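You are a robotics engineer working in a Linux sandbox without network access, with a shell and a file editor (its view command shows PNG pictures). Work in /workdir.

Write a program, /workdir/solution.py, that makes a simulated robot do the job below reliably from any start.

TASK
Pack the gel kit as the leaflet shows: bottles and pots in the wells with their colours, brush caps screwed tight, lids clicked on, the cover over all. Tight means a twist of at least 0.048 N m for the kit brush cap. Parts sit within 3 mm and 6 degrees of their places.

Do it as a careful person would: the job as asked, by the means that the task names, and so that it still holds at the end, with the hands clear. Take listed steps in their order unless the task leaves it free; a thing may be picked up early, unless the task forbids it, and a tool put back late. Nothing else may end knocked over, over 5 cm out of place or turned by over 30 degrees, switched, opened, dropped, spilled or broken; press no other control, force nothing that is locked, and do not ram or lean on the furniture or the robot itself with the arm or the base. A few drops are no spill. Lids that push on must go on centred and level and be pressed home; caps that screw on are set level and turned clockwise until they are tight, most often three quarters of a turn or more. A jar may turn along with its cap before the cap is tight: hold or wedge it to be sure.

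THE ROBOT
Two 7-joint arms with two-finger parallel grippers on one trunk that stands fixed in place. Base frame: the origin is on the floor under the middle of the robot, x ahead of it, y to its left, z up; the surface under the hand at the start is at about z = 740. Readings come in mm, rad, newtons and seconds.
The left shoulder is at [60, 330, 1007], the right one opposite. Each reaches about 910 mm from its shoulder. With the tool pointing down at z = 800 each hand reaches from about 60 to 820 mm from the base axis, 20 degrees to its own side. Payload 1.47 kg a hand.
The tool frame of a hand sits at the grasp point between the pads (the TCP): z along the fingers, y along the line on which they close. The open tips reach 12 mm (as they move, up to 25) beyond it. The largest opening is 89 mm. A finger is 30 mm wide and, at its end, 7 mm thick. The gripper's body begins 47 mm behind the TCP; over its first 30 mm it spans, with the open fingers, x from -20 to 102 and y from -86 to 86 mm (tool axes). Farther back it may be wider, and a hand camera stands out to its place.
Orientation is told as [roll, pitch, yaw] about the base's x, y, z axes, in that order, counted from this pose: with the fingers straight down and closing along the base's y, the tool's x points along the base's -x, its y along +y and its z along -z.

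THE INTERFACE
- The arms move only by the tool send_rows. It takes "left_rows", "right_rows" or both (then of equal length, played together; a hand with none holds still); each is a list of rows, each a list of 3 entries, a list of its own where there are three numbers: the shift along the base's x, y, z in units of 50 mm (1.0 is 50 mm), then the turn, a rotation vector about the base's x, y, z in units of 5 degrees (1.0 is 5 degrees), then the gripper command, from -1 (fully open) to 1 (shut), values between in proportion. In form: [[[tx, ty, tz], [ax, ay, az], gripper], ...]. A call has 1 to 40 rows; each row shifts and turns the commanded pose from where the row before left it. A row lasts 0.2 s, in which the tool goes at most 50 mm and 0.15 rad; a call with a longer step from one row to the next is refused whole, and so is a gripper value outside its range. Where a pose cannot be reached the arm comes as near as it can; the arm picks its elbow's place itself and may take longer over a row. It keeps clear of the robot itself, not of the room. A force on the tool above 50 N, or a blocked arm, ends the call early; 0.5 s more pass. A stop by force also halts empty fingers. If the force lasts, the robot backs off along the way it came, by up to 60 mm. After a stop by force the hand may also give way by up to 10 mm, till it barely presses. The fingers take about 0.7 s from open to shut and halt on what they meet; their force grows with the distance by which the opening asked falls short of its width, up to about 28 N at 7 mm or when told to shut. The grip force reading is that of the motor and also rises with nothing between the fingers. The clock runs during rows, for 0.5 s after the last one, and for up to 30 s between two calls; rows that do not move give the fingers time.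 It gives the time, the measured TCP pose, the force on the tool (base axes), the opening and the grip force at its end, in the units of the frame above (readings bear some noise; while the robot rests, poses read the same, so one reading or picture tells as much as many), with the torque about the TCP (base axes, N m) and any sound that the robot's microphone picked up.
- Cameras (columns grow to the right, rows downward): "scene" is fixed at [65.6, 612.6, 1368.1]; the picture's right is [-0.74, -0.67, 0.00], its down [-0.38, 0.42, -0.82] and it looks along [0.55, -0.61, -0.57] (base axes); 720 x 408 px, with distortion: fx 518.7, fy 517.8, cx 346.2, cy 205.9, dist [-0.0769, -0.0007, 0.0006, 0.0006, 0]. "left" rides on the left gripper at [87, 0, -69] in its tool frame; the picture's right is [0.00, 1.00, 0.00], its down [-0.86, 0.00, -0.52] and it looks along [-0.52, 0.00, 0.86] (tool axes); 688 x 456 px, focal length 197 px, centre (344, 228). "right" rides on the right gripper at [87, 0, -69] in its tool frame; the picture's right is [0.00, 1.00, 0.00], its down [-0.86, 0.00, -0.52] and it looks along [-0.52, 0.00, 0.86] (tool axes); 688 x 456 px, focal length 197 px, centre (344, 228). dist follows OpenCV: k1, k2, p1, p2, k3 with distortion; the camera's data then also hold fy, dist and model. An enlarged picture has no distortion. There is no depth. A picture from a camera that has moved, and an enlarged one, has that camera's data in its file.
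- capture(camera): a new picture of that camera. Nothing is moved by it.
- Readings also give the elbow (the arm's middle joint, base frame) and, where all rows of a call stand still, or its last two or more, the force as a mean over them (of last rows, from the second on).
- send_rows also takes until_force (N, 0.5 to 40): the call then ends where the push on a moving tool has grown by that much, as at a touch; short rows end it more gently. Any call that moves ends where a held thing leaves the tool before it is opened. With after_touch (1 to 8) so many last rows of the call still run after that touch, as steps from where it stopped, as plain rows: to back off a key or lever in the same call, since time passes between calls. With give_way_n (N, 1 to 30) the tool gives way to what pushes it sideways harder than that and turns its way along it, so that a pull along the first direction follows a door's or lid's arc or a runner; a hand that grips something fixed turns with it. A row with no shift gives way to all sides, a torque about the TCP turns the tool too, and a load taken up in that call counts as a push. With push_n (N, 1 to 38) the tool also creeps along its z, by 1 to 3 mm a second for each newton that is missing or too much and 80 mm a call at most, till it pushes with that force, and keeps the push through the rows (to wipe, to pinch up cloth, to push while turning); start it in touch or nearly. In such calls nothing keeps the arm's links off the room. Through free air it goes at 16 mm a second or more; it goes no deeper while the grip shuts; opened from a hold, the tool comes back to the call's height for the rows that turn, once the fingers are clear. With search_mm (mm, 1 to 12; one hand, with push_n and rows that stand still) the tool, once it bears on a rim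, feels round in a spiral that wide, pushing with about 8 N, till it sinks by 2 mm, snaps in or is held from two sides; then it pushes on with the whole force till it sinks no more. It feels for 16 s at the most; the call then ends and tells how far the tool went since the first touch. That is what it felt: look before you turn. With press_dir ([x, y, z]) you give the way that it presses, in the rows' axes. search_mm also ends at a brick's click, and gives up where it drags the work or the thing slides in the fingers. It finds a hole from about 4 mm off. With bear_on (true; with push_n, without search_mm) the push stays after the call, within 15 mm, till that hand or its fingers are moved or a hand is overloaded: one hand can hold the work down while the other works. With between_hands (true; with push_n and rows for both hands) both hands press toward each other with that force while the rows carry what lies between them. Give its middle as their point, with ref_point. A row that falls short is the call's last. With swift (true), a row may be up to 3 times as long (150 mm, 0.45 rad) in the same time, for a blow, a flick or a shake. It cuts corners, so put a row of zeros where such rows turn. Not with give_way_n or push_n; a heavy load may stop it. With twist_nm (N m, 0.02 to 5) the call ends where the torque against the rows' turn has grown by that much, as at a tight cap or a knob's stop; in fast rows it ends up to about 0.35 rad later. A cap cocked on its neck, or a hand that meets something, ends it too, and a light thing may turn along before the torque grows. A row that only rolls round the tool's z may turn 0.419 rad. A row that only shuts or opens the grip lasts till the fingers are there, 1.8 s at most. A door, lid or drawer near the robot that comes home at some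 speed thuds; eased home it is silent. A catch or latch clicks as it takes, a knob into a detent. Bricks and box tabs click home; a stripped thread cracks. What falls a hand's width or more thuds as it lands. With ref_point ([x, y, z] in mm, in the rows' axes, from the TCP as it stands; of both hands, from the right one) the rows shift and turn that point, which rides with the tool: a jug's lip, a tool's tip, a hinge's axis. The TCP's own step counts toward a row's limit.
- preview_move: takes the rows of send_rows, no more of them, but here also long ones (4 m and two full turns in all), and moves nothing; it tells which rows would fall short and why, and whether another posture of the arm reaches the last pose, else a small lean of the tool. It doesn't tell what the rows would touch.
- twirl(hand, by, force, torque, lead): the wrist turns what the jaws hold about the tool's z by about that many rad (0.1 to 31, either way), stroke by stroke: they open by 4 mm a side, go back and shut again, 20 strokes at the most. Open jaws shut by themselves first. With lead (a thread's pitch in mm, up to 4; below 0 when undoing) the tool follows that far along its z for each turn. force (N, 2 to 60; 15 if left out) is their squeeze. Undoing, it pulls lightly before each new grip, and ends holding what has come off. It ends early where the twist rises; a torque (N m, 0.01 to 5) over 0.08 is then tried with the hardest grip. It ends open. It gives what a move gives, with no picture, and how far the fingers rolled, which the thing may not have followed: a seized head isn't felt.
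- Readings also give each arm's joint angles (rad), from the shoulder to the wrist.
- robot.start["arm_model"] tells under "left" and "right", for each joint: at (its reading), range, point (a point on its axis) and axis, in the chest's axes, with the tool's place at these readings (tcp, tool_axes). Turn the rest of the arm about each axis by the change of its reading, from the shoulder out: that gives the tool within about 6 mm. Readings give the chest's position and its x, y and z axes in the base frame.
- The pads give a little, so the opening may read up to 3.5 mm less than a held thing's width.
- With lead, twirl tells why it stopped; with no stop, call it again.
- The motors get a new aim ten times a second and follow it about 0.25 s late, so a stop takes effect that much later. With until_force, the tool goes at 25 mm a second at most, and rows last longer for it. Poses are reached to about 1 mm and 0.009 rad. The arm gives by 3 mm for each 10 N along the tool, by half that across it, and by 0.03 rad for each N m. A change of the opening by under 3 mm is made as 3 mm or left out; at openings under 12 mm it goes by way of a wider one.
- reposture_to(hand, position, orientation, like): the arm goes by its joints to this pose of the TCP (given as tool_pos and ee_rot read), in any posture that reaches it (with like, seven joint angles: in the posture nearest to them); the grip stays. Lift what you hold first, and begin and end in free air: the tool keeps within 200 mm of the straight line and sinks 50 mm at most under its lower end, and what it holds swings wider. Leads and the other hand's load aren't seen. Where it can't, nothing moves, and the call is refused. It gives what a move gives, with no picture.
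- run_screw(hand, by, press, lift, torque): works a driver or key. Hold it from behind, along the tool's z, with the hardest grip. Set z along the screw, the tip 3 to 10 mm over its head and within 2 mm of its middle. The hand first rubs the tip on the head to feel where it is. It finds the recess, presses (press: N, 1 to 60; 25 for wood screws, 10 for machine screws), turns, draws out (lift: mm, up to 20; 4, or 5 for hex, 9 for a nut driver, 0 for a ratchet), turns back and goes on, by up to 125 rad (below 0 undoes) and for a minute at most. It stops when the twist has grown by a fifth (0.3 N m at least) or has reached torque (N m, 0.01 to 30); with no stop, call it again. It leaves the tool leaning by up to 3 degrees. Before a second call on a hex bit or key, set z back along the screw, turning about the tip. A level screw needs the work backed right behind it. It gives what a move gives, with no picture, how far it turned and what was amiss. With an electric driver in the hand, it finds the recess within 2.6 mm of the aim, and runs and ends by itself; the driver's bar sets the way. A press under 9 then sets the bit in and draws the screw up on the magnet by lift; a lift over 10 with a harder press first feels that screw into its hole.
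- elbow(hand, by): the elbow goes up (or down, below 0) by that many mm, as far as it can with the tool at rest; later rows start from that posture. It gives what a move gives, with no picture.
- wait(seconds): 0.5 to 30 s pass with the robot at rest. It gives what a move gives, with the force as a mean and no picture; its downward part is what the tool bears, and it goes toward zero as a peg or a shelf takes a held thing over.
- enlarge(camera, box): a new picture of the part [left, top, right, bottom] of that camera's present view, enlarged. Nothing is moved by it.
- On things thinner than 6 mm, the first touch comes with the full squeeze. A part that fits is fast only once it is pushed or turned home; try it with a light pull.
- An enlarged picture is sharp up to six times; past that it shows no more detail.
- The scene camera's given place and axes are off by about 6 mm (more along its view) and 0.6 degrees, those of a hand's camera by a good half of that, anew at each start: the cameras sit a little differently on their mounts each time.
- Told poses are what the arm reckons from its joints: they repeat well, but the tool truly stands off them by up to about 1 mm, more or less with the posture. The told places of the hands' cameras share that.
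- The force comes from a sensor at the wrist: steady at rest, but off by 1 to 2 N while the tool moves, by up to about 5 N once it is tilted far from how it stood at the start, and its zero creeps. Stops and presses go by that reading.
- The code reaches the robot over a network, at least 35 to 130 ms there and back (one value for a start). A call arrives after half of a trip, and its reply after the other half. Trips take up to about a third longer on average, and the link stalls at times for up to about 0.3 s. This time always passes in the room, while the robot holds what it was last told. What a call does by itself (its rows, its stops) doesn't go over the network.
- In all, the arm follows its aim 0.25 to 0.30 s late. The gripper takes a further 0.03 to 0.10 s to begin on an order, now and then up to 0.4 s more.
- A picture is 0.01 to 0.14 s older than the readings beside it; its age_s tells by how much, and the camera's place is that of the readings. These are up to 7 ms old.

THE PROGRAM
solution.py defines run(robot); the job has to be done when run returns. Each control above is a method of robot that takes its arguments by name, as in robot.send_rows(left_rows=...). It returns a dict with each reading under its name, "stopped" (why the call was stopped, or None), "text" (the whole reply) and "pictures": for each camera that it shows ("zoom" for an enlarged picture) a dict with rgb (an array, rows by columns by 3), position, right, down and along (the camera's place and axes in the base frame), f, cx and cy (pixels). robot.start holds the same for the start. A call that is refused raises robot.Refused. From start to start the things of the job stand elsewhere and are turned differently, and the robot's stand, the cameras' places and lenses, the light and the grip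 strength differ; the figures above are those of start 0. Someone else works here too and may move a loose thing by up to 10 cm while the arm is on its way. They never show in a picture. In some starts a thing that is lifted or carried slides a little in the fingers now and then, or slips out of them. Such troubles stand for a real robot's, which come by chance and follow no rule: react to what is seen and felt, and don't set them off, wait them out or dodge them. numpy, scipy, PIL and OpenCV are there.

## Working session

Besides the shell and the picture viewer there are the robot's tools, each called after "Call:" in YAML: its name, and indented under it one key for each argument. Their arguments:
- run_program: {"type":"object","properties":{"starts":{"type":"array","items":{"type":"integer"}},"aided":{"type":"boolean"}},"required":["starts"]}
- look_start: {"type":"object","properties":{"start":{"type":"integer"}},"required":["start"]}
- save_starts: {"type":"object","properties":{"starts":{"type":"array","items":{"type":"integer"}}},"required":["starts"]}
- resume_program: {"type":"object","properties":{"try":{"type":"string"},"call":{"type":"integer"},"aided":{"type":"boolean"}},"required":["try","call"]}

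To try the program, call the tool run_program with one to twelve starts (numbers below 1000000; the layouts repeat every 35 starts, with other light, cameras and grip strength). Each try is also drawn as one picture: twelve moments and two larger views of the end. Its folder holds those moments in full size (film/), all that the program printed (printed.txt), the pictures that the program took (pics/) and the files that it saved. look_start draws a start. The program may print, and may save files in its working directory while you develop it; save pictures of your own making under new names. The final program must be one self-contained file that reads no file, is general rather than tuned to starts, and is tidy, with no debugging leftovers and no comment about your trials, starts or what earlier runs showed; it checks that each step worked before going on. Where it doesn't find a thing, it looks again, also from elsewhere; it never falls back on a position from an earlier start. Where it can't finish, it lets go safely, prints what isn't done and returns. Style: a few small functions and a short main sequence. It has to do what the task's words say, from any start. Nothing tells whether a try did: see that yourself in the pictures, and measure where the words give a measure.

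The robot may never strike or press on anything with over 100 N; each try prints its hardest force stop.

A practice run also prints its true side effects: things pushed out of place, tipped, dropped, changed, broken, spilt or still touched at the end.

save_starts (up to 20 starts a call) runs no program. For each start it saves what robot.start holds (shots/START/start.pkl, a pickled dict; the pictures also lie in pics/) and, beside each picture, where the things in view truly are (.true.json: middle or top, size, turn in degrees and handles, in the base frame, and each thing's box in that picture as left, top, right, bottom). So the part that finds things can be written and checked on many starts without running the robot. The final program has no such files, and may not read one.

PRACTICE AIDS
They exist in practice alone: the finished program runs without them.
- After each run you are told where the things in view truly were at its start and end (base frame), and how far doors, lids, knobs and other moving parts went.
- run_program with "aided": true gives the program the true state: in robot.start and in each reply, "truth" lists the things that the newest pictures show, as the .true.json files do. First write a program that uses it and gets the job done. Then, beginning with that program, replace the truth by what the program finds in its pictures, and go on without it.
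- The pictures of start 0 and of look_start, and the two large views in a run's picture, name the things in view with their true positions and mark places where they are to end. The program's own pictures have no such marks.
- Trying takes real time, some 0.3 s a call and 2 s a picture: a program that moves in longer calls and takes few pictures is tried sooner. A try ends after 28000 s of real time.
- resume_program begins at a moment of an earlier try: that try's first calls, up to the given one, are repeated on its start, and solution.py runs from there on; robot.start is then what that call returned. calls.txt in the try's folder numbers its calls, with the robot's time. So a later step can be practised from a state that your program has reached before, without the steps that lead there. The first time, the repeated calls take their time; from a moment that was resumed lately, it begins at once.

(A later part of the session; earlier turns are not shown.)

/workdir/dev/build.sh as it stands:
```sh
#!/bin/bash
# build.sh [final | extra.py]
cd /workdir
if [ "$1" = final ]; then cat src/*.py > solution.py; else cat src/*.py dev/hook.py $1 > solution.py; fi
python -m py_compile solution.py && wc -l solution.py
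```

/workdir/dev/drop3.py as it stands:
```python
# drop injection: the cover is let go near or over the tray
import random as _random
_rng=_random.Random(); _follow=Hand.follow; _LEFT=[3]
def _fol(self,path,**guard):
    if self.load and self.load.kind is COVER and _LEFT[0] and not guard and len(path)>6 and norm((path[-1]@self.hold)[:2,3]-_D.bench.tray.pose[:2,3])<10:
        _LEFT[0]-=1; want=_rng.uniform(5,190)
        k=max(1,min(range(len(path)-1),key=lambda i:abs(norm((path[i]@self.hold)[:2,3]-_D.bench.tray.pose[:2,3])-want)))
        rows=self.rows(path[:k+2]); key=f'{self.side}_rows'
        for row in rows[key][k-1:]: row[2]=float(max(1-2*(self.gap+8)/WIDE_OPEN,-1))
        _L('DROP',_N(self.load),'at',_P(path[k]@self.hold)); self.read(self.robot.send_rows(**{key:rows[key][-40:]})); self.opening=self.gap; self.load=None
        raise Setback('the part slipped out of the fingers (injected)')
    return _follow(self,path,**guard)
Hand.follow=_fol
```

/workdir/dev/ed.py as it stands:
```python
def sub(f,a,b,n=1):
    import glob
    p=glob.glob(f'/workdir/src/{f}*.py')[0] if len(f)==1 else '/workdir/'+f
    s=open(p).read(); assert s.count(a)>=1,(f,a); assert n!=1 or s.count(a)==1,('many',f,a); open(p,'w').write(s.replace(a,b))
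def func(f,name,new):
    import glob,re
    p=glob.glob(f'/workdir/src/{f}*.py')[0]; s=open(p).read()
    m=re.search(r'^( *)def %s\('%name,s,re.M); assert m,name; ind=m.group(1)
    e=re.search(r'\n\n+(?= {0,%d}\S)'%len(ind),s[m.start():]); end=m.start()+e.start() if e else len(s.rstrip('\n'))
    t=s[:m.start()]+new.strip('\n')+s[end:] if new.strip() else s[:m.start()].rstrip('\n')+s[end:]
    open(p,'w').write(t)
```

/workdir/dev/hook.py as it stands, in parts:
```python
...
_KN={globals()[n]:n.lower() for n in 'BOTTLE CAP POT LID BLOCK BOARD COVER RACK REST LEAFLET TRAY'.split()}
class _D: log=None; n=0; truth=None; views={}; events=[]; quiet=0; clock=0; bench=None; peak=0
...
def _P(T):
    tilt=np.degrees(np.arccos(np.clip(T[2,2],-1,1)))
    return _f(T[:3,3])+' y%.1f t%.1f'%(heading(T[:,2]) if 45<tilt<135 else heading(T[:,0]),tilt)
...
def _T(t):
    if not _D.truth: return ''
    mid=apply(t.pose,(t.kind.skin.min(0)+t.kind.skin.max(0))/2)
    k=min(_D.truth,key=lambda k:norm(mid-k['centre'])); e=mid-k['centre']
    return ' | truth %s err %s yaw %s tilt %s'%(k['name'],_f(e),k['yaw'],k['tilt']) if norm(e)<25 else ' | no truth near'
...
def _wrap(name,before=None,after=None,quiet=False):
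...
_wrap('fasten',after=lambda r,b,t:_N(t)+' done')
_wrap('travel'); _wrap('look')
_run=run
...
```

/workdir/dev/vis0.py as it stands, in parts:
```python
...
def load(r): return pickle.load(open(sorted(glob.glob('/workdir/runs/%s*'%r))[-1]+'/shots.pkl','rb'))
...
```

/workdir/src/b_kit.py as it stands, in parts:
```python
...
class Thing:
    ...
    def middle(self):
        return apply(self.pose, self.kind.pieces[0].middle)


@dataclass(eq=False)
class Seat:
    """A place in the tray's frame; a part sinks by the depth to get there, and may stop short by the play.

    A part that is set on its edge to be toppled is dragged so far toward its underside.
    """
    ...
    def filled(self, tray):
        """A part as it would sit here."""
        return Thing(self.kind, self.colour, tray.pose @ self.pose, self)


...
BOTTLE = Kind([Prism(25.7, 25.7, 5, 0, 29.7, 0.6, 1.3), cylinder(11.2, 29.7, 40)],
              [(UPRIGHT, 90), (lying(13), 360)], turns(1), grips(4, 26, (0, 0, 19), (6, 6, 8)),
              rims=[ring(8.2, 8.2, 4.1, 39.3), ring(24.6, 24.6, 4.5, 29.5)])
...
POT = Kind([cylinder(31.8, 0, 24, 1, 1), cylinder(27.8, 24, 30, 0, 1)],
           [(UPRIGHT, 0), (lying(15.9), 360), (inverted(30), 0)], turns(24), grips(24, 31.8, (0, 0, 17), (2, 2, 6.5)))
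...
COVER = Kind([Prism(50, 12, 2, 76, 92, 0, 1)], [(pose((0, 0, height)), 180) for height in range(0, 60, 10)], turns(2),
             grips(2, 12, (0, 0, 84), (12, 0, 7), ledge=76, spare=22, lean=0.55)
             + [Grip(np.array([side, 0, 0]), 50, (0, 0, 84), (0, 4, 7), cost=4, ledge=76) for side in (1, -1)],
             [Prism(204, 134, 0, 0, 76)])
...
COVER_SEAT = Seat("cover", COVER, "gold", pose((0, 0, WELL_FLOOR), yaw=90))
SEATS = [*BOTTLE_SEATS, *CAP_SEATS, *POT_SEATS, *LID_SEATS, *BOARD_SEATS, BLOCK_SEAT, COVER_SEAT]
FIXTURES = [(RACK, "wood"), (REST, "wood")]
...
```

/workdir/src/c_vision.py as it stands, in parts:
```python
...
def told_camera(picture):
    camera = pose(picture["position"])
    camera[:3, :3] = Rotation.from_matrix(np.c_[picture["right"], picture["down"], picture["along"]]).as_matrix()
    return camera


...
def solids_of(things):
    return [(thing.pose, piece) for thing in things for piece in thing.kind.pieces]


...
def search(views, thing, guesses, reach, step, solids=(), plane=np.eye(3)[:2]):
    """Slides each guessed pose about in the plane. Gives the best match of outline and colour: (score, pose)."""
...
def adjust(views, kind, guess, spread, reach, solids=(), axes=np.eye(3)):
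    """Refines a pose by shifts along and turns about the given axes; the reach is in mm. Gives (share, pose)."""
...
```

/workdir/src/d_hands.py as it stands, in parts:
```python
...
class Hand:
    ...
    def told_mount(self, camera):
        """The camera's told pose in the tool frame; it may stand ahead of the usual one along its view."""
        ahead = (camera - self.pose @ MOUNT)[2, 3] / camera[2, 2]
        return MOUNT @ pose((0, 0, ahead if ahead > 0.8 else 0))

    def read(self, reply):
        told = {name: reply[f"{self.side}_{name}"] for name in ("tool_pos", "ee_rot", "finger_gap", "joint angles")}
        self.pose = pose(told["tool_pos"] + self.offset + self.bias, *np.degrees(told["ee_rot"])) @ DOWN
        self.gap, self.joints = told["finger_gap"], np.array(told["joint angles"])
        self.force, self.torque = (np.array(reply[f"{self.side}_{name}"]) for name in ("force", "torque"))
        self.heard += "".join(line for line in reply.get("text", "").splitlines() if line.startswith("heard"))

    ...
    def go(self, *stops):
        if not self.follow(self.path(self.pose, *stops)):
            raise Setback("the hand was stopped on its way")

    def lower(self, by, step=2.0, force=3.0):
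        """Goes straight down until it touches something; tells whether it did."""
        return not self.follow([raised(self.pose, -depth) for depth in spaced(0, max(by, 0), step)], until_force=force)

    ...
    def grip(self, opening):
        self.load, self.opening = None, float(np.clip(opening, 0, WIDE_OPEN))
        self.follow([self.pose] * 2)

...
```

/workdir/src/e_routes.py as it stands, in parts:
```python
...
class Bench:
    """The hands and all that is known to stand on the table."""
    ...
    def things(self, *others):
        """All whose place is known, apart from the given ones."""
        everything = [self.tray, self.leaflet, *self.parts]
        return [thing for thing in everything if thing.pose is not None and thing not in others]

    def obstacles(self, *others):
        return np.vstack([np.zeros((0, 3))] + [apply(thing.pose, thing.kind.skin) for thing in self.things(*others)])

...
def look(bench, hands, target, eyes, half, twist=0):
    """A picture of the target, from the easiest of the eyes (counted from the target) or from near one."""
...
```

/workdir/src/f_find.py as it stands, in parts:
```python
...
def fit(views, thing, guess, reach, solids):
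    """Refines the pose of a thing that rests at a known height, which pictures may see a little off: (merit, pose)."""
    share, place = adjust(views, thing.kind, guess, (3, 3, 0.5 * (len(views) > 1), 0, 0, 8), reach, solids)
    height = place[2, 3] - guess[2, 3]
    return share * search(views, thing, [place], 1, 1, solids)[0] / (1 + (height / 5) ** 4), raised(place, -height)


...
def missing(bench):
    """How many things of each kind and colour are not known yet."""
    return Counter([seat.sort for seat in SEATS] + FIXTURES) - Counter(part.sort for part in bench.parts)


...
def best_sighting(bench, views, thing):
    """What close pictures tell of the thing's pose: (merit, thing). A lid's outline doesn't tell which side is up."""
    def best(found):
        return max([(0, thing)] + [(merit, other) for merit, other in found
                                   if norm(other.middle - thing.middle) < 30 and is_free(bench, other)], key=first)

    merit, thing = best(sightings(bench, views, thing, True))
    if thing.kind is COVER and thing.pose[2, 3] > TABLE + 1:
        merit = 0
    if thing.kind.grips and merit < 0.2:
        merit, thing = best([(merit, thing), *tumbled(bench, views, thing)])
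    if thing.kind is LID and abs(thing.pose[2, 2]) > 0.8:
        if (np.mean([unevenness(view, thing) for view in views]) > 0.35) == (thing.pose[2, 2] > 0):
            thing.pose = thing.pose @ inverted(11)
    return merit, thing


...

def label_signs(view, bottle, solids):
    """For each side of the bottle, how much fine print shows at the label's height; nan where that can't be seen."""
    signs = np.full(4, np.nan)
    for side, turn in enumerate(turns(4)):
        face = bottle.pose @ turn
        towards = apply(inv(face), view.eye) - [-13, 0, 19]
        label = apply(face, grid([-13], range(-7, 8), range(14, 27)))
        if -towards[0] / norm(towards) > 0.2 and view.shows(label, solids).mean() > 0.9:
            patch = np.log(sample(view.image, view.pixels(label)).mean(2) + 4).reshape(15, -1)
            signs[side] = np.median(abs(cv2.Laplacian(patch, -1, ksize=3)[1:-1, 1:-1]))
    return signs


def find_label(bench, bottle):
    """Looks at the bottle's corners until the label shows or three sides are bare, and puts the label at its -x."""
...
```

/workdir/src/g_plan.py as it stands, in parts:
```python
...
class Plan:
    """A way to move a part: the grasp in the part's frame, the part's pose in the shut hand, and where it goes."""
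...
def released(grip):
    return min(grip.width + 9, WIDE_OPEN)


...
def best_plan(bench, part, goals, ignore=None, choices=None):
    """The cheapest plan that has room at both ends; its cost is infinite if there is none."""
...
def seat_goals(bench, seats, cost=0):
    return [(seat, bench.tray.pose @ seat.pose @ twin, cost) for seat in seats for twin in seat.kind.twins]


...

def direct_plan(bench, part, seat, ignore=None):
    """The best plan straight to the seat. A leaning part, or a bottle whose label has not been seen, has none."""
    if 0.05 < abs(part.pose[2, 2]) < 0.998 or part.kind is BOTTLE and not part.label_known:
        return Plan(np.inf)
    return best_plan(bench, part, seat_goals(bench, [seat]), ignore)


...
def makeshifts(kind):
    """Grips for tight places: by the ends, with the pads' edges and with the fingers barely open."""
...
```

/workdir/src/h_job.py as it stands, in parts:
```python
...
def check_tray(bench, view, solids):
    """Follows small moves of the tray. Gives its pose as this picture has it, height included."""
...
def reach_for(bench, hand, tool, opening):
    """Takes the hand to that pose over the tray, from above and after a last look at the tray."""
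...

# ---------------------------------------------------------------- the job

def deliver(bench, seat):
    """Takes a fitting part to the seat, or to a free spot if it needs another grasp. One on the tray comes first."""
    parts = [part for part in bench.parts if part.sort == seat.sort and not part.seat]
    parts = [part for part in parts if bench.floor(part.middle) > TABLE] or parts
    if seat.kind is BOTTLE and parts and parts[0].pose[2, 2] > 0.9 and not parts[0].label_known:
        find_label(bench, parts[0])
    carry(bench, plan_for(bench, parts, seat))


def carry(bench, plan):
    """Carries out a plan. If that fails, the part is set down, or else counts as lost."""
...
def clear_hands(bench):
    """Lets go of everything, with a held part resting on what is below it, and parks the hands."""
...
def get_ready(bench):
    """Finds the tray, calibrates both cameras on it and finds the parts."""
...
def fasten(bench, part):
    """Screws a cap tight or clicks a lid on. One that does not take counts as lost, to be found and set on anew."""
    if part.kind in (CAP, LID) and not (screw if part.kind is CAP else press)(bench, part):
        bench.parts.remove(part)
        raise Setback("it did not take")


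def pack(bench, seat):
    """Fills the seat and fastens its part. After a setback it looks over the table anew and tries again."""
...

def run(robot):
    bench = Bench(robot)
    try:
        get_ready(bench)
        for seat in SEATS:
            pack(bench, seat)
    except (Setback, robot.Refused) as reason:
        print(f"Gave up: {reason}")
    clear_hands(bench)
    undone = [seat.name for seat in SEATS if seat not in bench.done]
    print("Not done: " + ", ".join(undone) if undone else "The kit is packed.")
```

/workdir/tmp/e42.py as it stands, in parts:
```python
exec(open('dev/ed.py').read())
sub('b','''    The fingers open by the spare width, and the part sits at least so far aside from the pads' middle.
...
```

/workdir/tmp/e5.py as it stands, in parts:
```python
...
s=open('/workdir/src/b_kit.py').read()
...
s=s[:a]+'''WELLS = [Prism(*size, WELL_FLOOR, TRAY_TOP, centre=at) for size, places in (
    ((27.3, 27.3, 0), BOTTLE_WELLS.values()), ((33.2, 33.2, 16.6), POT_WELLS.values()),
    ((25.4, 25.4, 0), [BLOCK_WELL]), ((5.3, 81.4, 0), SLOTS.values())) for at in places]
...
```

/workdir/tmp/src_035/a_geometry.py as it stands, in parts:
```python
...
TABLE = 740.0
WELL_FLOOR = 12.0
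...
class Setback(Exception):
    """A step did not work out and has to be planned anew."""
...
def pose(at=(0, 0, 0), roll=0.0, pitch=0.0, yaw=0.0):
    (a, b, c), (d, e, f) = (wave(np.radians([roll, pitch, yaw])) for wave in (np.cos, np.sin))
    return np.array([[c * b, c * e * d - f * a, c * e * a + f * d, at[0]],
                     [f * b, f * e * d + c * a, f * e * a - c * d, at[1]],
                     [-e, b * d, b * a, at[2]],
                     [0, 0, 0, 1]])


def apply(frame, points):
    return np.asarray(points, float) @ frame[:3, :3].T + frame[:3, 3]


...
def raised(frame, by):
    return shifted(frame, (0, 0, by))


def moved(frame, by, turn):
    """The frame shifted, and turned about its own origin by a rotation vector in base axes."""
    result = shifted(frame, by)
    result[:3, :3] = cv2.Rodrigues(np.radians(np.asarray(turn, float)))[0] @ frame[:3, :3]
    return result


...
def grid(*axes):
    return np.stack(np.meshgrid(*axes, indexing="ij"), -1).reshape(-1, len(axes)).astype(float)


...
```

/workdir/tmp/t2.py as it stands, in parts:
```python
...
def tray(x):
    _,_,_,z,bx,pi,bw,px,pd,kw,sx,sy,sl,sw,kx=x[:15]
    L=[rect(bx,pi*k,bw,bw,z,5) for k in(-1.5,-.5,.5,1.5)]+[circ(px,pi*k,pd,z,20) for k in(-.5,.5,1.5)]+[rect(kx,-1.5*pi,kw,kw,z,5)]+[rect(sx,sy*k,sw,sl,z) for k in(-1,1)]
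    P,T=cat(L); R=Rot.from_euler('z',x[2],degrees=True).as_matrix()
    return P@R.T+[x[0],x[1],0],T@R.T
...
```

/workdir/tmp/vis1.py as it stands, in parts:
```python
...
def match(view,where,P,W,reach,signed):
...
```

```bash
cd /workdir; mv tmp/cv2.py tmp/cover2.py; rm -rf tmp/__pycache__/cv2*; python tmp/cover2.py
```

```text
113 15s [(np.float64(0.48), [825.0, 53.0, 844.0], True), (np.float64(0.24), [825.0, 52.0, 834.0], True), (np.float64(0.24), [825.0, 52.0, 854.0], True), (np.float64(0.21), [825.0, 52.0, 864.0], True), (np.float64(0.2), [824.0, 54.0, 824.0], True)] centre err [ 3.5  6.5 -1. ] tilt 0.0 vs 11 yaw 92.9 vs -87.0
   close 6s 0.42 [824.  53. 845.] centre err [-1.7  0.1  0.4] tilt 12.3 vs 11 yaw 93.2 vs -87.0
115 15s [(np.float64(0.24), [421.0, 285.0, 844.0], True), (np.float64(0.16), [419.0, 289.0, 824.0], True), (np.float64(0.15), [420.0, 286.0, 854.0], True), (np.float64(0.14), [420.0, 286.0, 854.0], True), (np.float64(0.11), [420.0, 287.0, 834.0], True)] centre err [-4.4 10.9 -1. ] tilt 0.0 vs 20 yaw 24.6 vs -156.0
   close 6s 0.53 [420. 287. 843.] centre err [0.6 0.  0.1] tilt 21.1 vs 20 yaw 24.2 vs -156.0
114 11s [(np.float64(0.56), [723.0, 200.0, 834.0], True), (np.float64(0.51), [724.0, 200.0, 844.0], True), (np.float64(0.46), [723.0, 201.0, 824.0], True), (np.float64(0.45), [723.0, 201.0, 824.0], True), (np.float64(0.24), [724.0, 199.0, 854.0], True)] centre err [ 3.3  5.4 -6. ] tilt 0.0 vs 8 yaw 86.5 vs 87.0
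116 14s [(np.float64(0.27), [610.0, 206.0, 844.0], True), (np.float64(0.2), [609.0, 205.0, 854.0], True), (np.float64(0.16), [608.0, 204.0, 861.0], True), (np.float64(0.15), [612.0, 208.0, 834.0], True), (np.float64(0.15), [606.0, 201.0, 874.0], True)] centre err [4.  3.4 2. ] tilt 0.0 vs 9 yaw 93.8 vs -85.0
117 12s [(np.float64(0.26), [588.0, 18.0, 851.0], True), (np.float64(0.25), [588.0, 19.0, 851.0], True), (np.float64(0.16), [591.0, 19.0, 861.0], True), (np.float64(0.13), [598.0, 15.0, 891.0], True), (np.float64(0.11), [597.0, 15.0, 901.0], True)] centre err [1.2 5.4 3.6] tilt 0.0 vs 10 yaw 101.5 vs 99.0
118 16s [(np.float64(0.19), [664.0, 50.0, 861.0], True), (np.float64(0.16), [661.0, 49.0, 851.0], True), (np.float64(0.14), [447.0, 125.0, 864.0], True), (np.float64(0.13), [448.0, 113.0, 874.0], True), (np.float64(0.12), [446.0, 127.0, 854.0], True)] centre err [ 8.6 11.7  1.6] tilt 0.0 vs 19 yaw 73.5 vs 80.0
```

```bash
cd /workdir; for s in 113 114 115 116 117 118; do echo "$s $(grep -A1 '^DROP' runs/037_start$s/log.txt | tail -1 | cut -c1-60)"; done; n=$(grep -A1 '^DROP' runs/037_start115/log.txt | tail -1 | awk '{print substr($1,2)}'); grep -E "^ *($((n-1))|$n|$((n+1)))\b" runs/037_start115/calls.txt | cut -c1-150
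cat > dev/res.py <<'E'
# resume at a cover drop of run 037: the bench is rebuilt from the trace
import glob as _glob, re as _re
def _resume(robot):
    st=dict(robot.wait(seconds=0.5)); st['pictures']={s:robot.capture(camera=s)['pictures'][s] for s in ('left','right')}; robot.start=st
    for d in sorted(_glob.glob('/workdir/runs/037_*')):
        L=open(d+'/log.txt').read().split('\n')
        for i,l in enumerate(L):
            if l.startswith('DROP'):
                m=_re.match(r' *#(\d+) t\d+ (.) \d+ \(([^)]*)\)',L[i+1])
                if norm(np.array(m[3].split(),float)-st['left_tool_pos' if m[2]=='l' else 'right_tool_pos'])<2.5: run_dir,call=d,int(m[1])
    meta={i:m for i,m in _pickle.load(open(run_dir+'/trace.pkl','rb'))['views'].items() if i<call}
    b=Bench(robot); NK={v:k for k,v in _KN.items()}; S={s.name:s for s in SEATS}
    for h in b.hands:
        m=[m for i,m in sorted(meta.items()) if m['side']==h.side][-1]; h.offset,h.mount_error,h.white=m['offset'],m['mount'],m['white']; h.opening=h.gap
        h.mount=h.told_mount(told_camera(st['pictures'][h.side])); h.read(st)
    th=[Thing(NK[k],c,T,S.get(s)) for k,c,T,s in meta[max(meta)]['things']]
    b.tray,b.leaflet=th[:2]; b.parts=[t for t in th[2:] if t.kind is not COVER]; b.done=SEATS[:-1]
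    b.area=np.array([b.tray.middle[0]-190,b.tray.middle[0]+150]),b.tray.middle[1]+np.array([-400,400])
    return b
_sv2=survey; _NS=[0]
def survey(b,s):
    _NS[0]+=1
    if _NS[0]>6: raise RuntimeError('dev limit')
    return _sv2(b,s)
def _main(robot):
    b=_resume(robot); _LEFT[0]=2
    clear_hands(b); survey(b,COVER_SEAT); pack(b,COVER_SEAT); clear_hands(b); print('done',len(b.done))
E
dev/build.sh "dev/drop3.py dev/res.py"
```

```text
113   #888 t1494 l 10 (756.7 26.3 977.0) (-0.5 30.3 175.6) F (0.
114   #946 t1464 l 4 (687.6 183.5 953.6) (0.1 -0.2 90.5) F (-0.3
115   #729 t1136 l 11 (469.5 304.4 954.3) (-0.2 0.2 -152.9) F (0
116   #775 t1205 l 13 (594.0 153.3 953.8) (-0.3 -0.2 93.0) F (0.
117   #718 t1083 l 14 (589.7 -26.2 954.7) (0.1 0.1 96.6) F (-0.9
118   #825 t1358 l 10 (642.0 24.2 955.5) (0.0 0.0 89.1) F (0.5 0
728 1133.3 s preview_move
729 1136.1 s send_rows
730 1137.2 s send_rows
1878 solution.py
```

Call:
resume_program:
  try: "037_start118"
  call: 825
  aided: true

```text
start 118: the program ran to its end; ended at 1852 s after 309 calls; force stops 0; side effects: none; picture: runs/038_start118/film.png
truly, at the start (base frame, mm): red kit bottle middle [603.0, 274.0, 760.0], turned 72.0 degrees; pink kit bottle middle [595.0, 220.0, 760.0], turned -137.0 degrees; purple kit bottle middle [625.0, -162.0, 760.0], turned 97.0 degrees; teal kit bottle middle [584.0, 418.0, 760.0], turned 124.0 degrees; gold glitter pot middle [566.0, -242.0, 755.0], turned -171.0 degrees; silver glitter pot middle [630.0, -373.0, 755.0], turned 61.0 degrees; blue glitter pot middle [790.0, 54.0, 755.0], turned -148.0 degrees; buffing block middle [440.0, -213.0, 768.0], turned -98.0 degrees; mini emery board middle [459.0, 123.0, 757.0], turned -82.0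 degrees; mini emery board middle [473.0, 20.0, 757.0], turned -82.0 degrees; clear kit cover middle [734.0, 233.0, 786.0], turned 82.0 degrees; kit brush cap middle [839.0, -318.0, 749.0], turned -40.0 degrees; kit brush cap middle [678.0, -166.0, 749.0], turned -103.0 degrees; kit brush cap middle [754.0, -55.0, 749.0], turned 87.0 degrees; kit brush cap middle [486.0, -89.0, 749.0], turned 144.0 degrees; pot lid middle [571.0, -433.0, 745.0], turned 177.0 degrees
truly, at the end (base frame, mm): red kit bottle middle [670.0, 71.0, 772.0], turned -90.0 degrees; pink kit bottle middle [670.0, 24.0, 772.0], turned -90.0 degrees; purple kit bottle middle [670.0, -25.0, 772.0], turned -92.0 degrees; teal kit bottle middle [671.0, -76.0, 778.0], turned -90.0 degrees; gold glitter pot middle [625.0, 71.0, 767.0], turned -169.0 degrees; silver glitter pot middle [624.0, 24.0, 767.0], turned 60.0 degrees; blue glitter pot middle [625.0, -24.0, 767.0], turned -134.0 degrees; buffing block middle [625.0, -73.0, 779.0], turned -88.0 degrees; mini emery board middle [582.0, -47.0, 765.0], turned -90.0 degrees; mini emery board middle [582.0, 46.0, 765.0], turned -90.0 degrees; clear kit cover middle [631.0, 0.0, 798.0], turned 90.0 degrees; kit brush cap middle [671.0, -81.0, 792.0], turned 86.0 degrees; kit brush cap middle [670.0, 71.0, 787.0], turned 35.0 degrees; kit brush cap middle [670.0, 24.0, 787.0], turned 138.0 degrees; kit brush cap middle [670.0, -25.0, 787.0], turned 18.0 degrees; pot lid middle [625.0, 71.0, 781.0], turned -166.0 degrees
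cover: the part slipped out of the fingers
cover: the part slipped out of the fingers (injected)
cover: the part slipped out of the fingers (injected)
done 18
clock 1852 wall 411 cpu 118 calls 309
```

Call:
resume_program:
  try: "037_start115"
  call: 729
  aided: true

```text
start 115: the program ran to its end; ended at 1455 s after 216 calls; force stops 0; side effects: none; picture: runs/039_start115/film.png
truly, at the start (base frame, mm): red kit bottle middle [302.0, 268.0, 760.0], turned -65.0 degrees; pink kit bottle middle [609.0, 545.0, 760.0], turned 37.0 degrees; purple kit bottle middle [268.0, 384.0, 760.0], turned -16.0 degrees; teal kit bottle middle [340.0, 428.0, 760.0], turned 114.0 degrees; gold glitter pot middle [277.0, -56.0, 755.0], turned 35.0 degrees; silver glitter pot middle [457.0, -95.0, 755.0], turned -125.0 degrees; blue glitter pot middle [605.0, 188.0, 755.0], turned 116.0 degrees; buffing block middle [465.0, -8.0, 768.0], turned -44.0 degrees; mini emery board middle [272.0, 141.0, 757.0], turned -87.0 degrees; mini emery board middle [278.0, 37.0, 757.0], turned -87.0 degrees; clear kit cover middle [462.0, 396.0, 786.0], turned -85.0 degrees; kit brush cap middle [576.0, -285.0, 749.0], turned 23.0 degrees; kit brush cap middle [743.0, -225.0, 749.0], turned -65.0 degrees; kit brush cap middle [400.0, -188.0, 749.0], turned 143.0 degrees; kit brush cap middle [635.0, 4.0, 749.0], turned -69.0 degrees; pot lid middle [648.0, 118.0, 745.0], turned 22.0 degrees
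truly, at the end (base frame, mm): red kit bottle middle [521.0, 217.0, 778.0], turned -90.0 degrees; pink kit bottle middle [520.0, 173.0, 772.0], turned -90.0 degrees; purple kit bottle middle [520.0, 125.0, 772.0], turned -91.0 degrees; teal kit bottle middle [520.0, 78.0, 772.0], turned -90.0 degrees; gold glitter pot middle [474.0, 221.0, 767.0], turned 77.0 degrees; silver glitter pot middle [475.0, 173.0, 767.0], turned -80.0 degrees; blue glitter pot middle [475.0, 126.0, 767.0], turned 131.0 degrees; buffing block middle [475.0, 77.0, 779.0], turned 0.0 degrees; mini emery board middle [433.0, 102.0, 765.0], turned -90.0 degrees; mini emery board middle [433.0, 196.0, 765.0], turned -91.0 degrees; clear kit cover middle [481.0, 149.0, 798.0], turned 90.0 degrees; kit brush cap middle [520.0, 78.0, 787.0], turned 152.0 degrees; kit brush cap middle [520.0, 125.0, 787.0], turned 115.0 degrees; kit brush cap middle [521.0, 212.0, 792.0], turned 51.0 degrees; kit brush cap middle [520.0, 173.0, 787.0], turned 9.0 degrees; pot lid middle [474.0, 221.0, 781.0], turned 65.0 degrees
cover: the part slipped out of the fingers (injected)
cover: the part slipped out of the fingers (injected)
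done 18
clock 1455 wall 301 cpu 78 calls 216
```

```bash
cd /workdir; ls runs | tail -3; for r in 038_start118 039_start115; do echo "== $r"; grep -E "^DROP|^plan_for|^!! deliver|^inspect|^confirm|^check_hold" runs/$r/log.txt | cut -c1-190; python - <<E
import pickle
t=pickle.load(open('runs/$r/trace.pkl','rb')); last=None
for i,m in sorted(t['views'].items()):
    c=[(k['name'][:10],k['centre'],k['tilt']) for k in m['truth'] or [] if k['tilt']>2 and 'cover' not in k['name'] and 'board' not in k['name']]
    if c!=last and m['truth']: print('  view',i,c); last=c
E
done
```

```text
037_start118
038_start118
039_start115
== 038_start118
inspect [48, 52] gold cover from (661.7 49.0 766.6) y78.5 t0.0: 0.40 (647.2 27.0 777.7) y79.5 t18.5 | truth clear kit cover err (0.2 1.3 0.3) yaw 80.0 tilt 19
plan_for gold cover 7.5 left grasp (665.7 56.0 877.3) (7 20 80) open 34 hold (-4.0 0.0 105.2) -> spot (659.9 352.1 740.0) y0.0 t0.0 2.0s
confirm gold cover (646.5 26.8 777.7) y79.4 t18.5 | truth clear kit cover err (-0.5 1.0 0.3) yaw 80.0 tilt 19
check_hold (-4.08 0.06 105.18) at (659.3 352.4 757.4) y179.5 t0.1 | truth clear kit cover err (-0.6 0.4 -0.6) yaw 179.0 tilt 1
confirm gold cover (660.3 352.1 740.0) y-179.6 t0.0 | truth clear kit cover err (0.3 1.1 0.0) yaw -180.0 tilt 0
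plan_for gold cover 1.2 left grasp (660.3 352.1 844.3) (0 -0 180) open 34 hold (0.0 -0.0 104.3) -> cover 0.1s
confirm gold cover (660.3 352.4 740.0) y-179.6 t0.0 | truth clear kit cover err (0.3 1.4 0.0) yaw -180.0 tilt 0
!! deliver: the part slipped out of the fingers
inspect [124, 127] gold cover from (661.6 321.1 740.0) y154.6 t0.0: 0.44 (661.5 321.3 740.0) y154.3 t0.0 | truth clear kit cover err (-0.5 1.3 0.0) yaw 154.0 tilt 0
plan_for gold cover 1.3 left grasp (661.5 321.3 844.3) (-0 -0 154) open 34 hold (0.0 0.0 104.3) -> cover 0.1s
confirm gold cover (661.8 321.4 740.0) y154.4 t0.0 | truth clear kit cover err (-0.2 1.4 0.0) yaw 154.0 tilt 0
DROP gold cover at (648.8 187.6 850.0) y127.6 t0.1
!! deliver: the part slipped out of the fingers (injected)
inspect [181, 184] gold cover from (644.3 211.7 750.0) y138.0 t0.0: 0.36 (641.6 197.6 753.2) y138.0 t9.7 | truth clear kit cover err (-0.6 -0.9 -0.4) yaw 138.0 tilt 7
plan_for gold cover 8.5 left grasp (642.7 217.8 858.4) (9 20 140) open 34 hold (-24.2 0.0 104.3) -> spot (781.0 400.5 740.0) y-0.0 t0.0 0.8s
confirm gold cover (641.3 197.2 753.2) y138.5 t9.7 | truth clear kit cover err (-0.9 -1.3 -0.4) yaw 138.0 tilt 7
check_hold (-24.07 -0.05 104.49) at (782.2 401.9 756.4) y180.0 t0.2 | truth clear kit cover err (0.2 0.0 -1.6) yaw -180.0 tilt 2
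confirm gold cover (781.7 400.6 740.0) y-179.8 t0.0 | truth clear kit cover err (-0.3 0.6 0.0) yaw -180.0 tilt 0
plan_for gold cover 3.3 left grasp (777.8 400.6 846.0) (0 10 180) open 34 hold (-14.6 -0.0 105.0) -> cover 0.1s
confirm gold cover (781.8 400.5 740.0) y-179.8 t0.0 | truth clear kit cover err (-0.2 0.5 0.0) yaw -180.0 tilt 0
DROP gold cover at (650.2 50.1 866.8) y101.2 t0.0
!! deliver: the part slipped out of the fingers (injected)
inspect [260, 263] gold cover from (646.2 73.0 766.6) y106.4 t0.0: 0.43 (636.1 55.5 766.4) y106.9 t13.7 | truth clear kit cover err (-0.8 1.1 -0.9) yaw 107.0 tilt 13
plan_for gold cover 4.7 left grasp (647.5 77.4 867.7) (10 10 107) open 34 hold (0.1 0.1 104.3) -> spot (563.1 376.3 740.0) y0.0 t0.0 2.3s
confirm gold cover (635.6 55.3 766.4) y106.8 t13.7 | truth clear kit cover err (-1.3 0.9 -0.9) yaw 107.0 tilt 13
check_hold (0.50 0.10 104.60) at (565.5 376.5 757.8) y179.8 t0.4 | truth clear kit cover err (-0.8 -0.4 -0.2) yaw 180.0 tilt 2
confirm gold cover (562.3 377.1 740.0) y-179.7 t0.0 | truth clear kit cover err (-0.7 1.1 0.0) yaw 180.0 tilt 0
plan_for gold cover 1.2 left grasp (562.3 377.1 844.3) (-0 -0 180) open 34 hold (0.0 -0.0 104.3) -> cover 0.1s
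confirm gold cover (562.3 376.8 740.0) y-179.8 t0.0 | truth clear kit cover err (-0.7 0.8 0.0) yaw 180.0 tilt 0
check_hold (-0.04 0.10 104.32) at (630.2 -0.9 785.2) y89.9 t0.3 | truth clear kit cover err (0.1 0.3 -0.8) yaw 90.0 tilt 0
check_hold (-0.05 0.12 104.32) at (630.3 -0.5 773.3) y90.0 t0.3 | truth clear kit cover err (0.5 0.6 -0.7) yaw 90.0 tilt 1
check_hold (-0.05 0.11 104.32) at (631.6 1.4 772.8) y90.0 t0.4 | truth clear kit cover err (0.4 0.2 -0.2) yaw 90.0 tilt 0
check_hold (-0.08 0.13 104.32) at (628.9 0.1 773.0) y90.1 t0.4 | truth clear kit cover err (0.2 0.2 -0.0) yaw 90.0 tilt 1
confirm gold cover (631.3 0.3 752.0) y90.0 t0.0 | truth clear kit cover err (0.3 0.3 0.0) yaw 90.0 tilt 0
  view 10 [('teal kit b', [670.0, -78.0, 779.0], 24), ('kit brush ', [670.0, -84.0, 793.0], 24)]
  view 143 [('teal kit b', [671.0, -77.0, 778.0], 20), ('kit brush ', [671.0, -82.0, 792.0], 20)]
  view 295 [('teal kit b', [671.0, -76.0, 778.0], 19), ('kit brush ', [671.0, -81.0, 792.0], 19)]
== 039_start115
inspect [49, 52] gold cover from (418.7 287.6 760.0) y24.9 t0.0: 0.46 (434.2 253.6 766.3) y24.3 t25.4 | truth clear kit cover err (1.2 -2.3 0.8) yaw -156.0 tilt 20
plan_for gold cover 10.2 left grasp (413.2 300.8 855.7) (0 20 114) open 62 hold (17.9 0.0 101.6) -> spot (630.4 453.5 740.0) y60.0 t0.0 2.7s
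confirm gold cover (434.5 253.5 766.3) y24.3 t25.4 | truth clear kit cover err (1.5 -2.5 0.8) yaw -156.0 tilt 20
check_hold (17.62 0.18 101.43) at (631.0 452.5 758.6) y59.8 t0.6 | truth clear kit cover err (2.5 -1.5 -0.4) yaw -120.0 tilt 4
confirm gold cover (631.9 453.1 740.0) y59.5 t0.0 | truth clear kit cover err (-0.1 1.1 0.0) yaw -120.0 tilt 0
plan_for gold cover 1.5 left grasp (631.9 453.1 844.3) (-0 -0 240) open 34 hold (-0.0 0.0 104.3) -> cover 0.1s
confirm gold cover (632.2 452.2 740.0) y59.5 t0.0 | truth clear kit cover err (0.2 0.2 0.0) yaw -120.0 tilt 0
DROP gold cover at (549.5 287.2 850.0) y-22.0 t0.1
!! deliver: the part slipped out of the fingers (injected)
inspect [126, 129] gold cover from (562.6 328.0 740.0) y147.3 t0.0: 0.56 (562.8 328.1 740.0) y147.2 t0.0 | truth clear kit cover err (-0.2 0.1 0.0) yaw 147.0 tilt 0
plan_for gold cover 1.3 left grasp (562.8 328.1 844.3) (-0 -0 147) open 34 hold (-0.0 0.0 104.3) -> cover 0.1s
confirm gold cover (562.6 328.0 740.0) y147.1 t0.0 | truth clear kit cover err (-0.4 -0.0 0.0) yaw 147.0 tilt 0
DROP gold cover at (553.4 308.9 850.0) y140.8 t0.4
!! deliver: the part slipped out of the fingers (injected)
inspect [183, 186] gold cover from (553.8 324.2 740.0) y154.1 t0.0: 0.48 (554.2 324.2 740.0) y154.1 t0.0 | truth clear kit cover err (0.2 0.2 0.0) yaw 154.0 tilt 0
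plan_for gold cover 1.3 left grasp (554.2 324.2 844.3) (-0 -0 154) open 34 hold (-0.0 0.0 104.3) -> cover 0.1s
confirm gold cover (553.6 324.3 740.0) y154.1 t0.0 | truth clear kit cover err (-0.4 0.3 0.0) yaw 154.0 tilt 0
check_hold (-0.50 0.18 104.09) at (480.8 150.1 784.4) y90.2 t0.0 | truth clear kit cover err (-0.2 1.1 -0.6) yaw 90.0 tilt 0
check_hold (-0.70 0.20 104.07) at (480.6 149.6 773.5) y89.9 t0.1 | truth clear kit cover err (-0.5 0.6 -0.5) yaw 90.0 tilt 1
confirm gold cover (481.3 149.5 752.0) y89.8 t0.0 | truth clear kit cover err (0.3 0.5 0.0) yaw 90.0 tilt 0
  view 10 []
  view 88 [('red kit bo', [521.0, 217.0, 779.0], 22), ('kit brush ', [521.0, 212.0, 792.0], 22)]
  view 197 [('red kit bo', [521.0, 217.0, 779.0], 21), ('kit brush ', [521.0, 211.0, 792.0], 21)]
  view 214 [('red kit bo', [521.0, 217.0, 778.0], 21), ('kit brush ', [521.0, 212.0, 792.0], 21)]
```

```bash
cd /workdir; cp -r src tmp/src_039; cat > tmp/e43.py <<'E'
exec(open('dev/ed.py').read())
sub('b','''        return apply(self.pose, self.kind.pieces[0].middle)

''','''        return apply(self.pose, self.kind.pieces[0].middle)

    @property
    def perched(self):
        """Whether this is the cover, resting on something other than the table."""
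        return self.kind is COVER and self.pose[2, 3] > TABLE + 1

''')
sub('e','''    def obstacles(self, *others):''','''    def undone(self):
        return [seat for seat in SEATS if seat not in self.done]

    def obstacles(self, *others):''')
sub('f','''    if thing.kind is COVER and thing.pose[2, 3] > TABLE + 1:
        merit = 0
''','''    if thing.perched:
        merit = 0
''')
sub('f','''def label_signs(''','''def as_packed(bench, views, part):
    """How a packed part sits: in its seat, or tipped in its well with what it is fastened to: (merit, pose)."""
    solids, home = solids_of(bench.things(part)), bench.tray.pose @ part.seat.pose
    pivot = pose((*home[:2, 3], TABLE + WELL_FLOOR + 7))
    guesses = [moved(pivot, (0, 0, 0.3 * norm(turn)), turn) @ inv(pivot) @ home
               for turn in grid(range(-24, 25, 6), range(-24, 25, 6), [0])]
    place = search(views, part, guesses, 3, 1.5, solids, np.eye(3))[1]
    share, place = adjust(views, part.kind, place, (2, 2, 1, 2, 2, 0), 2, solids)
    tipped = 0.7 * share * search(views, part, [place], 1, 1, solids)[0], place
    return max(fit(views, part, home, 2, solids), tipped, key=first)


def find_tipped(bench):
    """Looks over the packed tray and gives a part that has tipped, if any. One that has gone counts as not done."""
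    views = [look(bench, bench.hands, bench.tray.middle + [0, 0, 20], [(-60, side, 230)], 105) for side in (90, -90)]
    check_tray(bench, views[0], solids_of(bench.things(bench.tray)))
    for part in [part for part in bench.parts if part.seat and part.kind not in (BOTTLE, POT)]:
        merit, place = as_packed(bench, views, part)
        if merit < 0.03:
            bench.parts.remove(part)
            bench.done.remove(part.seat)
            raise Setback(f"the {part.seat.name} is no longer in its place")
        if norm(replace(part, pose=place).middle - part.seat.filled(bench.tray).middle) > 4:
            return part, place


def label_signs(''')
func('g','direct_plan','''def direct_plan(bench, part, seat, ignore=None):
    """The best plan straight to the seat. A part that leans or perches has none, nor a bottle with its label unseen."""
    if 0.05 < abs(part.pose[2, 2]) < 0.998 or part.perched or part.kind is BOTTLE and not part.label_known:
        return Plan(np.inf)
    return best_plan(bench, part, seat_goals(bench, [seat]), ignore)
''')
sub('h','''

# ---------------------------------------------------------------- the job
''','''

def set_upright(bench, part, place):
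    """Takes a part that has tipped in its well and swings it back."""
    tipped, home = replace(part, pose=place), bench.tray.pose @ part.seat.pose
    plans = (best_plan(bench, tipped, [(part.seat, home, 0)], part, choices)
             for choices in (part.kind.grips, makeshifts(part.kind)))
    plan = next((plan for plan in plans if plan.hand), None)
    if not plan:
        raise Setback(f"the {part.seat.name} has tipped and is out of reach")
    reach_for(bench, plan.hand, place @ plan.grasp, plan.opening)
    plan.hand.grip(plan.grip.width - 8)
    plan.hand.go(raised(home @ inv(plan.hold), 7))
    plan.hand.lower(10, force=2)
    plan.hand.grip(released(plan.grip))
    plan.hand.go(raised(plan.hand.pose, 55))
    print(f"Set upright again: {part.seat.name}")


# ---------------------------------------------------------------- the job
''')
sub('h','''        find_label(bench, parts[0])
    carry(''','''        find_label(bench, parts[0])
    if seat is COVER_SEAT and parts and not parts[0].perched and (tipped := find_tipped(bench)):
        return set_upright(bench, *tipped)
    carry(''')
func('h','pack','''def advance(bench, seat):
    """Takes the next step for the seat: brings its part, or fastens the part that is there."""
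    seated = [part for part in bench.parts if part.seat is seat]
    if seated:
        fasten(bench, seated[0])
        bench.done.append(seat)
    else:
        deliver(bench, seat)


def pack(bench):
    """Fills the seats in their order. After a setback it looks over the table anew and tries again."""
    steps, unsure = Counter(), bool(set(missing(bench)) - set(FIXTURES))
    while bench.undone():
        seat = bench.undone()[0]
        steps[seat] += 1
        if steps[seat] > 20:
            raise Setback("too many setbacks")
        try:
            if unsure:
                clear_hands(bench)
                survey(bench, seat)
            unsure = False
            advance(bench, seat)
        except Setback as setback:
            print(f"{seat.name}: {setback}")
            unsure = True
''')
func('h','run','''def run(robot):
    bench = Bench(robot)
    try:
        get_ready(bench)
        pack(bench)
    except (Setback, robot.Refused) as reason:
        print(f"Gave up: {reason}")
    clear_hands(bench)
    print("Not done: " + ", ".join(seat.name for seat in bench.undone()) if bench.undone() else "The kit is packed.")
''')
sub('dev/hook.py',"_wrap('travel'); _wrap('look')","""_wrap('travel'); _wrap('look'); _wrap('set_upright',before=lambda b,p,T:p.seat.name+' '+_P(T))
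def _asp(r,b,v,p):
    t=replace(p,pose=r[1]); _D.quiet+=1; up=fit(v,p,b.tray.pose@p.seat.pose,2,solids_of(b.things(p)))[0]; _D.quiet-=1
    return '%s %s merit %.2f upright %.2f off %.1f %s%s'%([x.id for x in v],p.seat.name,r[0],up,norm(t.middle-p.seat.filled(b.tray).middle),_P(r[1]),_T(t))
_wrap('as_packed',after=_asp,quiet=True)""")
sub('dev/res.py',"""    b=_resume(robot); _LEFT[0]=2
    clear_hands(b); survey(b,COVER_SEAT); pack(b,COVER_SEAT); clear_hands(b); print('done',len(b.done))""",
"""    b=_resume(robot); _LEFT[0]=0
    pack(b); clear_hands(b); print('done',len(b.done))""")
E
python tmp/e43.py; dev/build.sh "dev/drop3.py dev/res.py"; awk 'length>120 {print FILENAME": "FNR": "length}' src/*.py; tail -c 300 src/h_job.py
```

```text
1943 solution.py
 bench = Bench(robot)
    try:
        get_ready(bench)
        pack(bench)
    except (Setback, robot.Refused) as reason:
        print(f"Gave up: {reason}")
    clear_hands(bench)
    print("Not done: " + ", ".join(seat.name for seat in bench.undone()) if bench.undone() else "The kit is packed.")
```

Call:
resume_program:
  try: "037_start118"
  call: 825
  aided: true

```text
start 118: the program ran to its end; ended at 1590 s after 132 calls; force stops 0; side effects: none; picture: runs/040_start118/film.png
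truly, at the start (base frame, mm): red kit bottle middle [603.0, 274.0, 760.0], turned 72.0 degrees; pink kit bottle middle [595.0, 220.0, 760.0], turned -137.0 degrees; purple kit bottle middle [625.0, -162.0, 760.0], turned 97.0 degrees; teal kit bottle middle [584.0, 418.0, 760.0], turned 124.0 degrees; gold glitter pot middle [566.0, -242.0, 755.0], turned -171.0 degrees; silver glitter pot middle [630.0, -373.0, 755.0], turned 61.0 degrees; blue glitter pot middle [790.0, 54.0, 755.0], turned -148.0 degrees; buffing block middle [440.0, -213.0, 768.0], turned -98.0 degrees; mini emery board middle [459.0, 123.0, 757.0], turned -82.0 degrees; mini emery board middle [473.0, 20.0, 757.0], turned -82.0 degrees; clear kit cover middle [734.0, 233.0, 786.0], turned 82.0 degrees; kit brush cap middle [839.0, -318.0, 749.0], turned -40.0 degrees; kit brush cap middle [678.0, -166.0, 749.0], turned -103.0 degrees; kit brush cap middle [754.0, -55.0, 749.0], turned 87.0 degrees; kit brush cap middle [486.0, -89.0, 749.0], turned 144.0 degrees; pot lid middle [571.0, -433.0, 745.0], turned 177.0 degrees
truly, at the end (base frame, mm): red kit bottle middle [670.0, 72.0, 772.0], turned -90.0 degrees; pink kit bottle middle [670.0, 24.0, 772.0], turned -90.0 degrees; purple kit bottle middle [670.0, -24.0, 772.0], turned -90.0 degrees; teal kit bottle middle [670.0, -72.0, 772.0], turned -90.0 degrees; gold glitter pot middle [625.0, 71.0, 767.0], turned -169.0 degrees; silver glitter pot middle [624.0, 24.0, 767.0], turned 60.0 degrees; blue glitter pot middle [625.0, -24.0, 767.0], turned -134.0 degrees; buffing block middle [624.0, -72.0, 779.0], turned -90.0 degrees; mini emery board middle [582.0, -46.0, 765.0], turned -90.0 degrees; mini emery board middle [582.0,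 46.0, 765.0], turned -90.0 degrees; clear kit cover middle [631.0, 1.0, 798.0], turned 90.0 degrees; kit brush cap middle [670.0, -72.0, 787.0], turned 87.0 degrees; kit brush cap middle [670.0, 72.0, 787.0], turned 35.0 degrees; kit brush cap middle [670.0, 24.0, 787.0], turned 138.0 degrees; kit brush cap middle [670.0, -24.0, 787.0], turned 20.0 degrees; pot lid middle [625.0, 71.0, 781.0], turned -166.0 degrees
Set upright again: cap on the teal bottle
done 18
clock 1590 wall 189 cpu 48 calls 132
```

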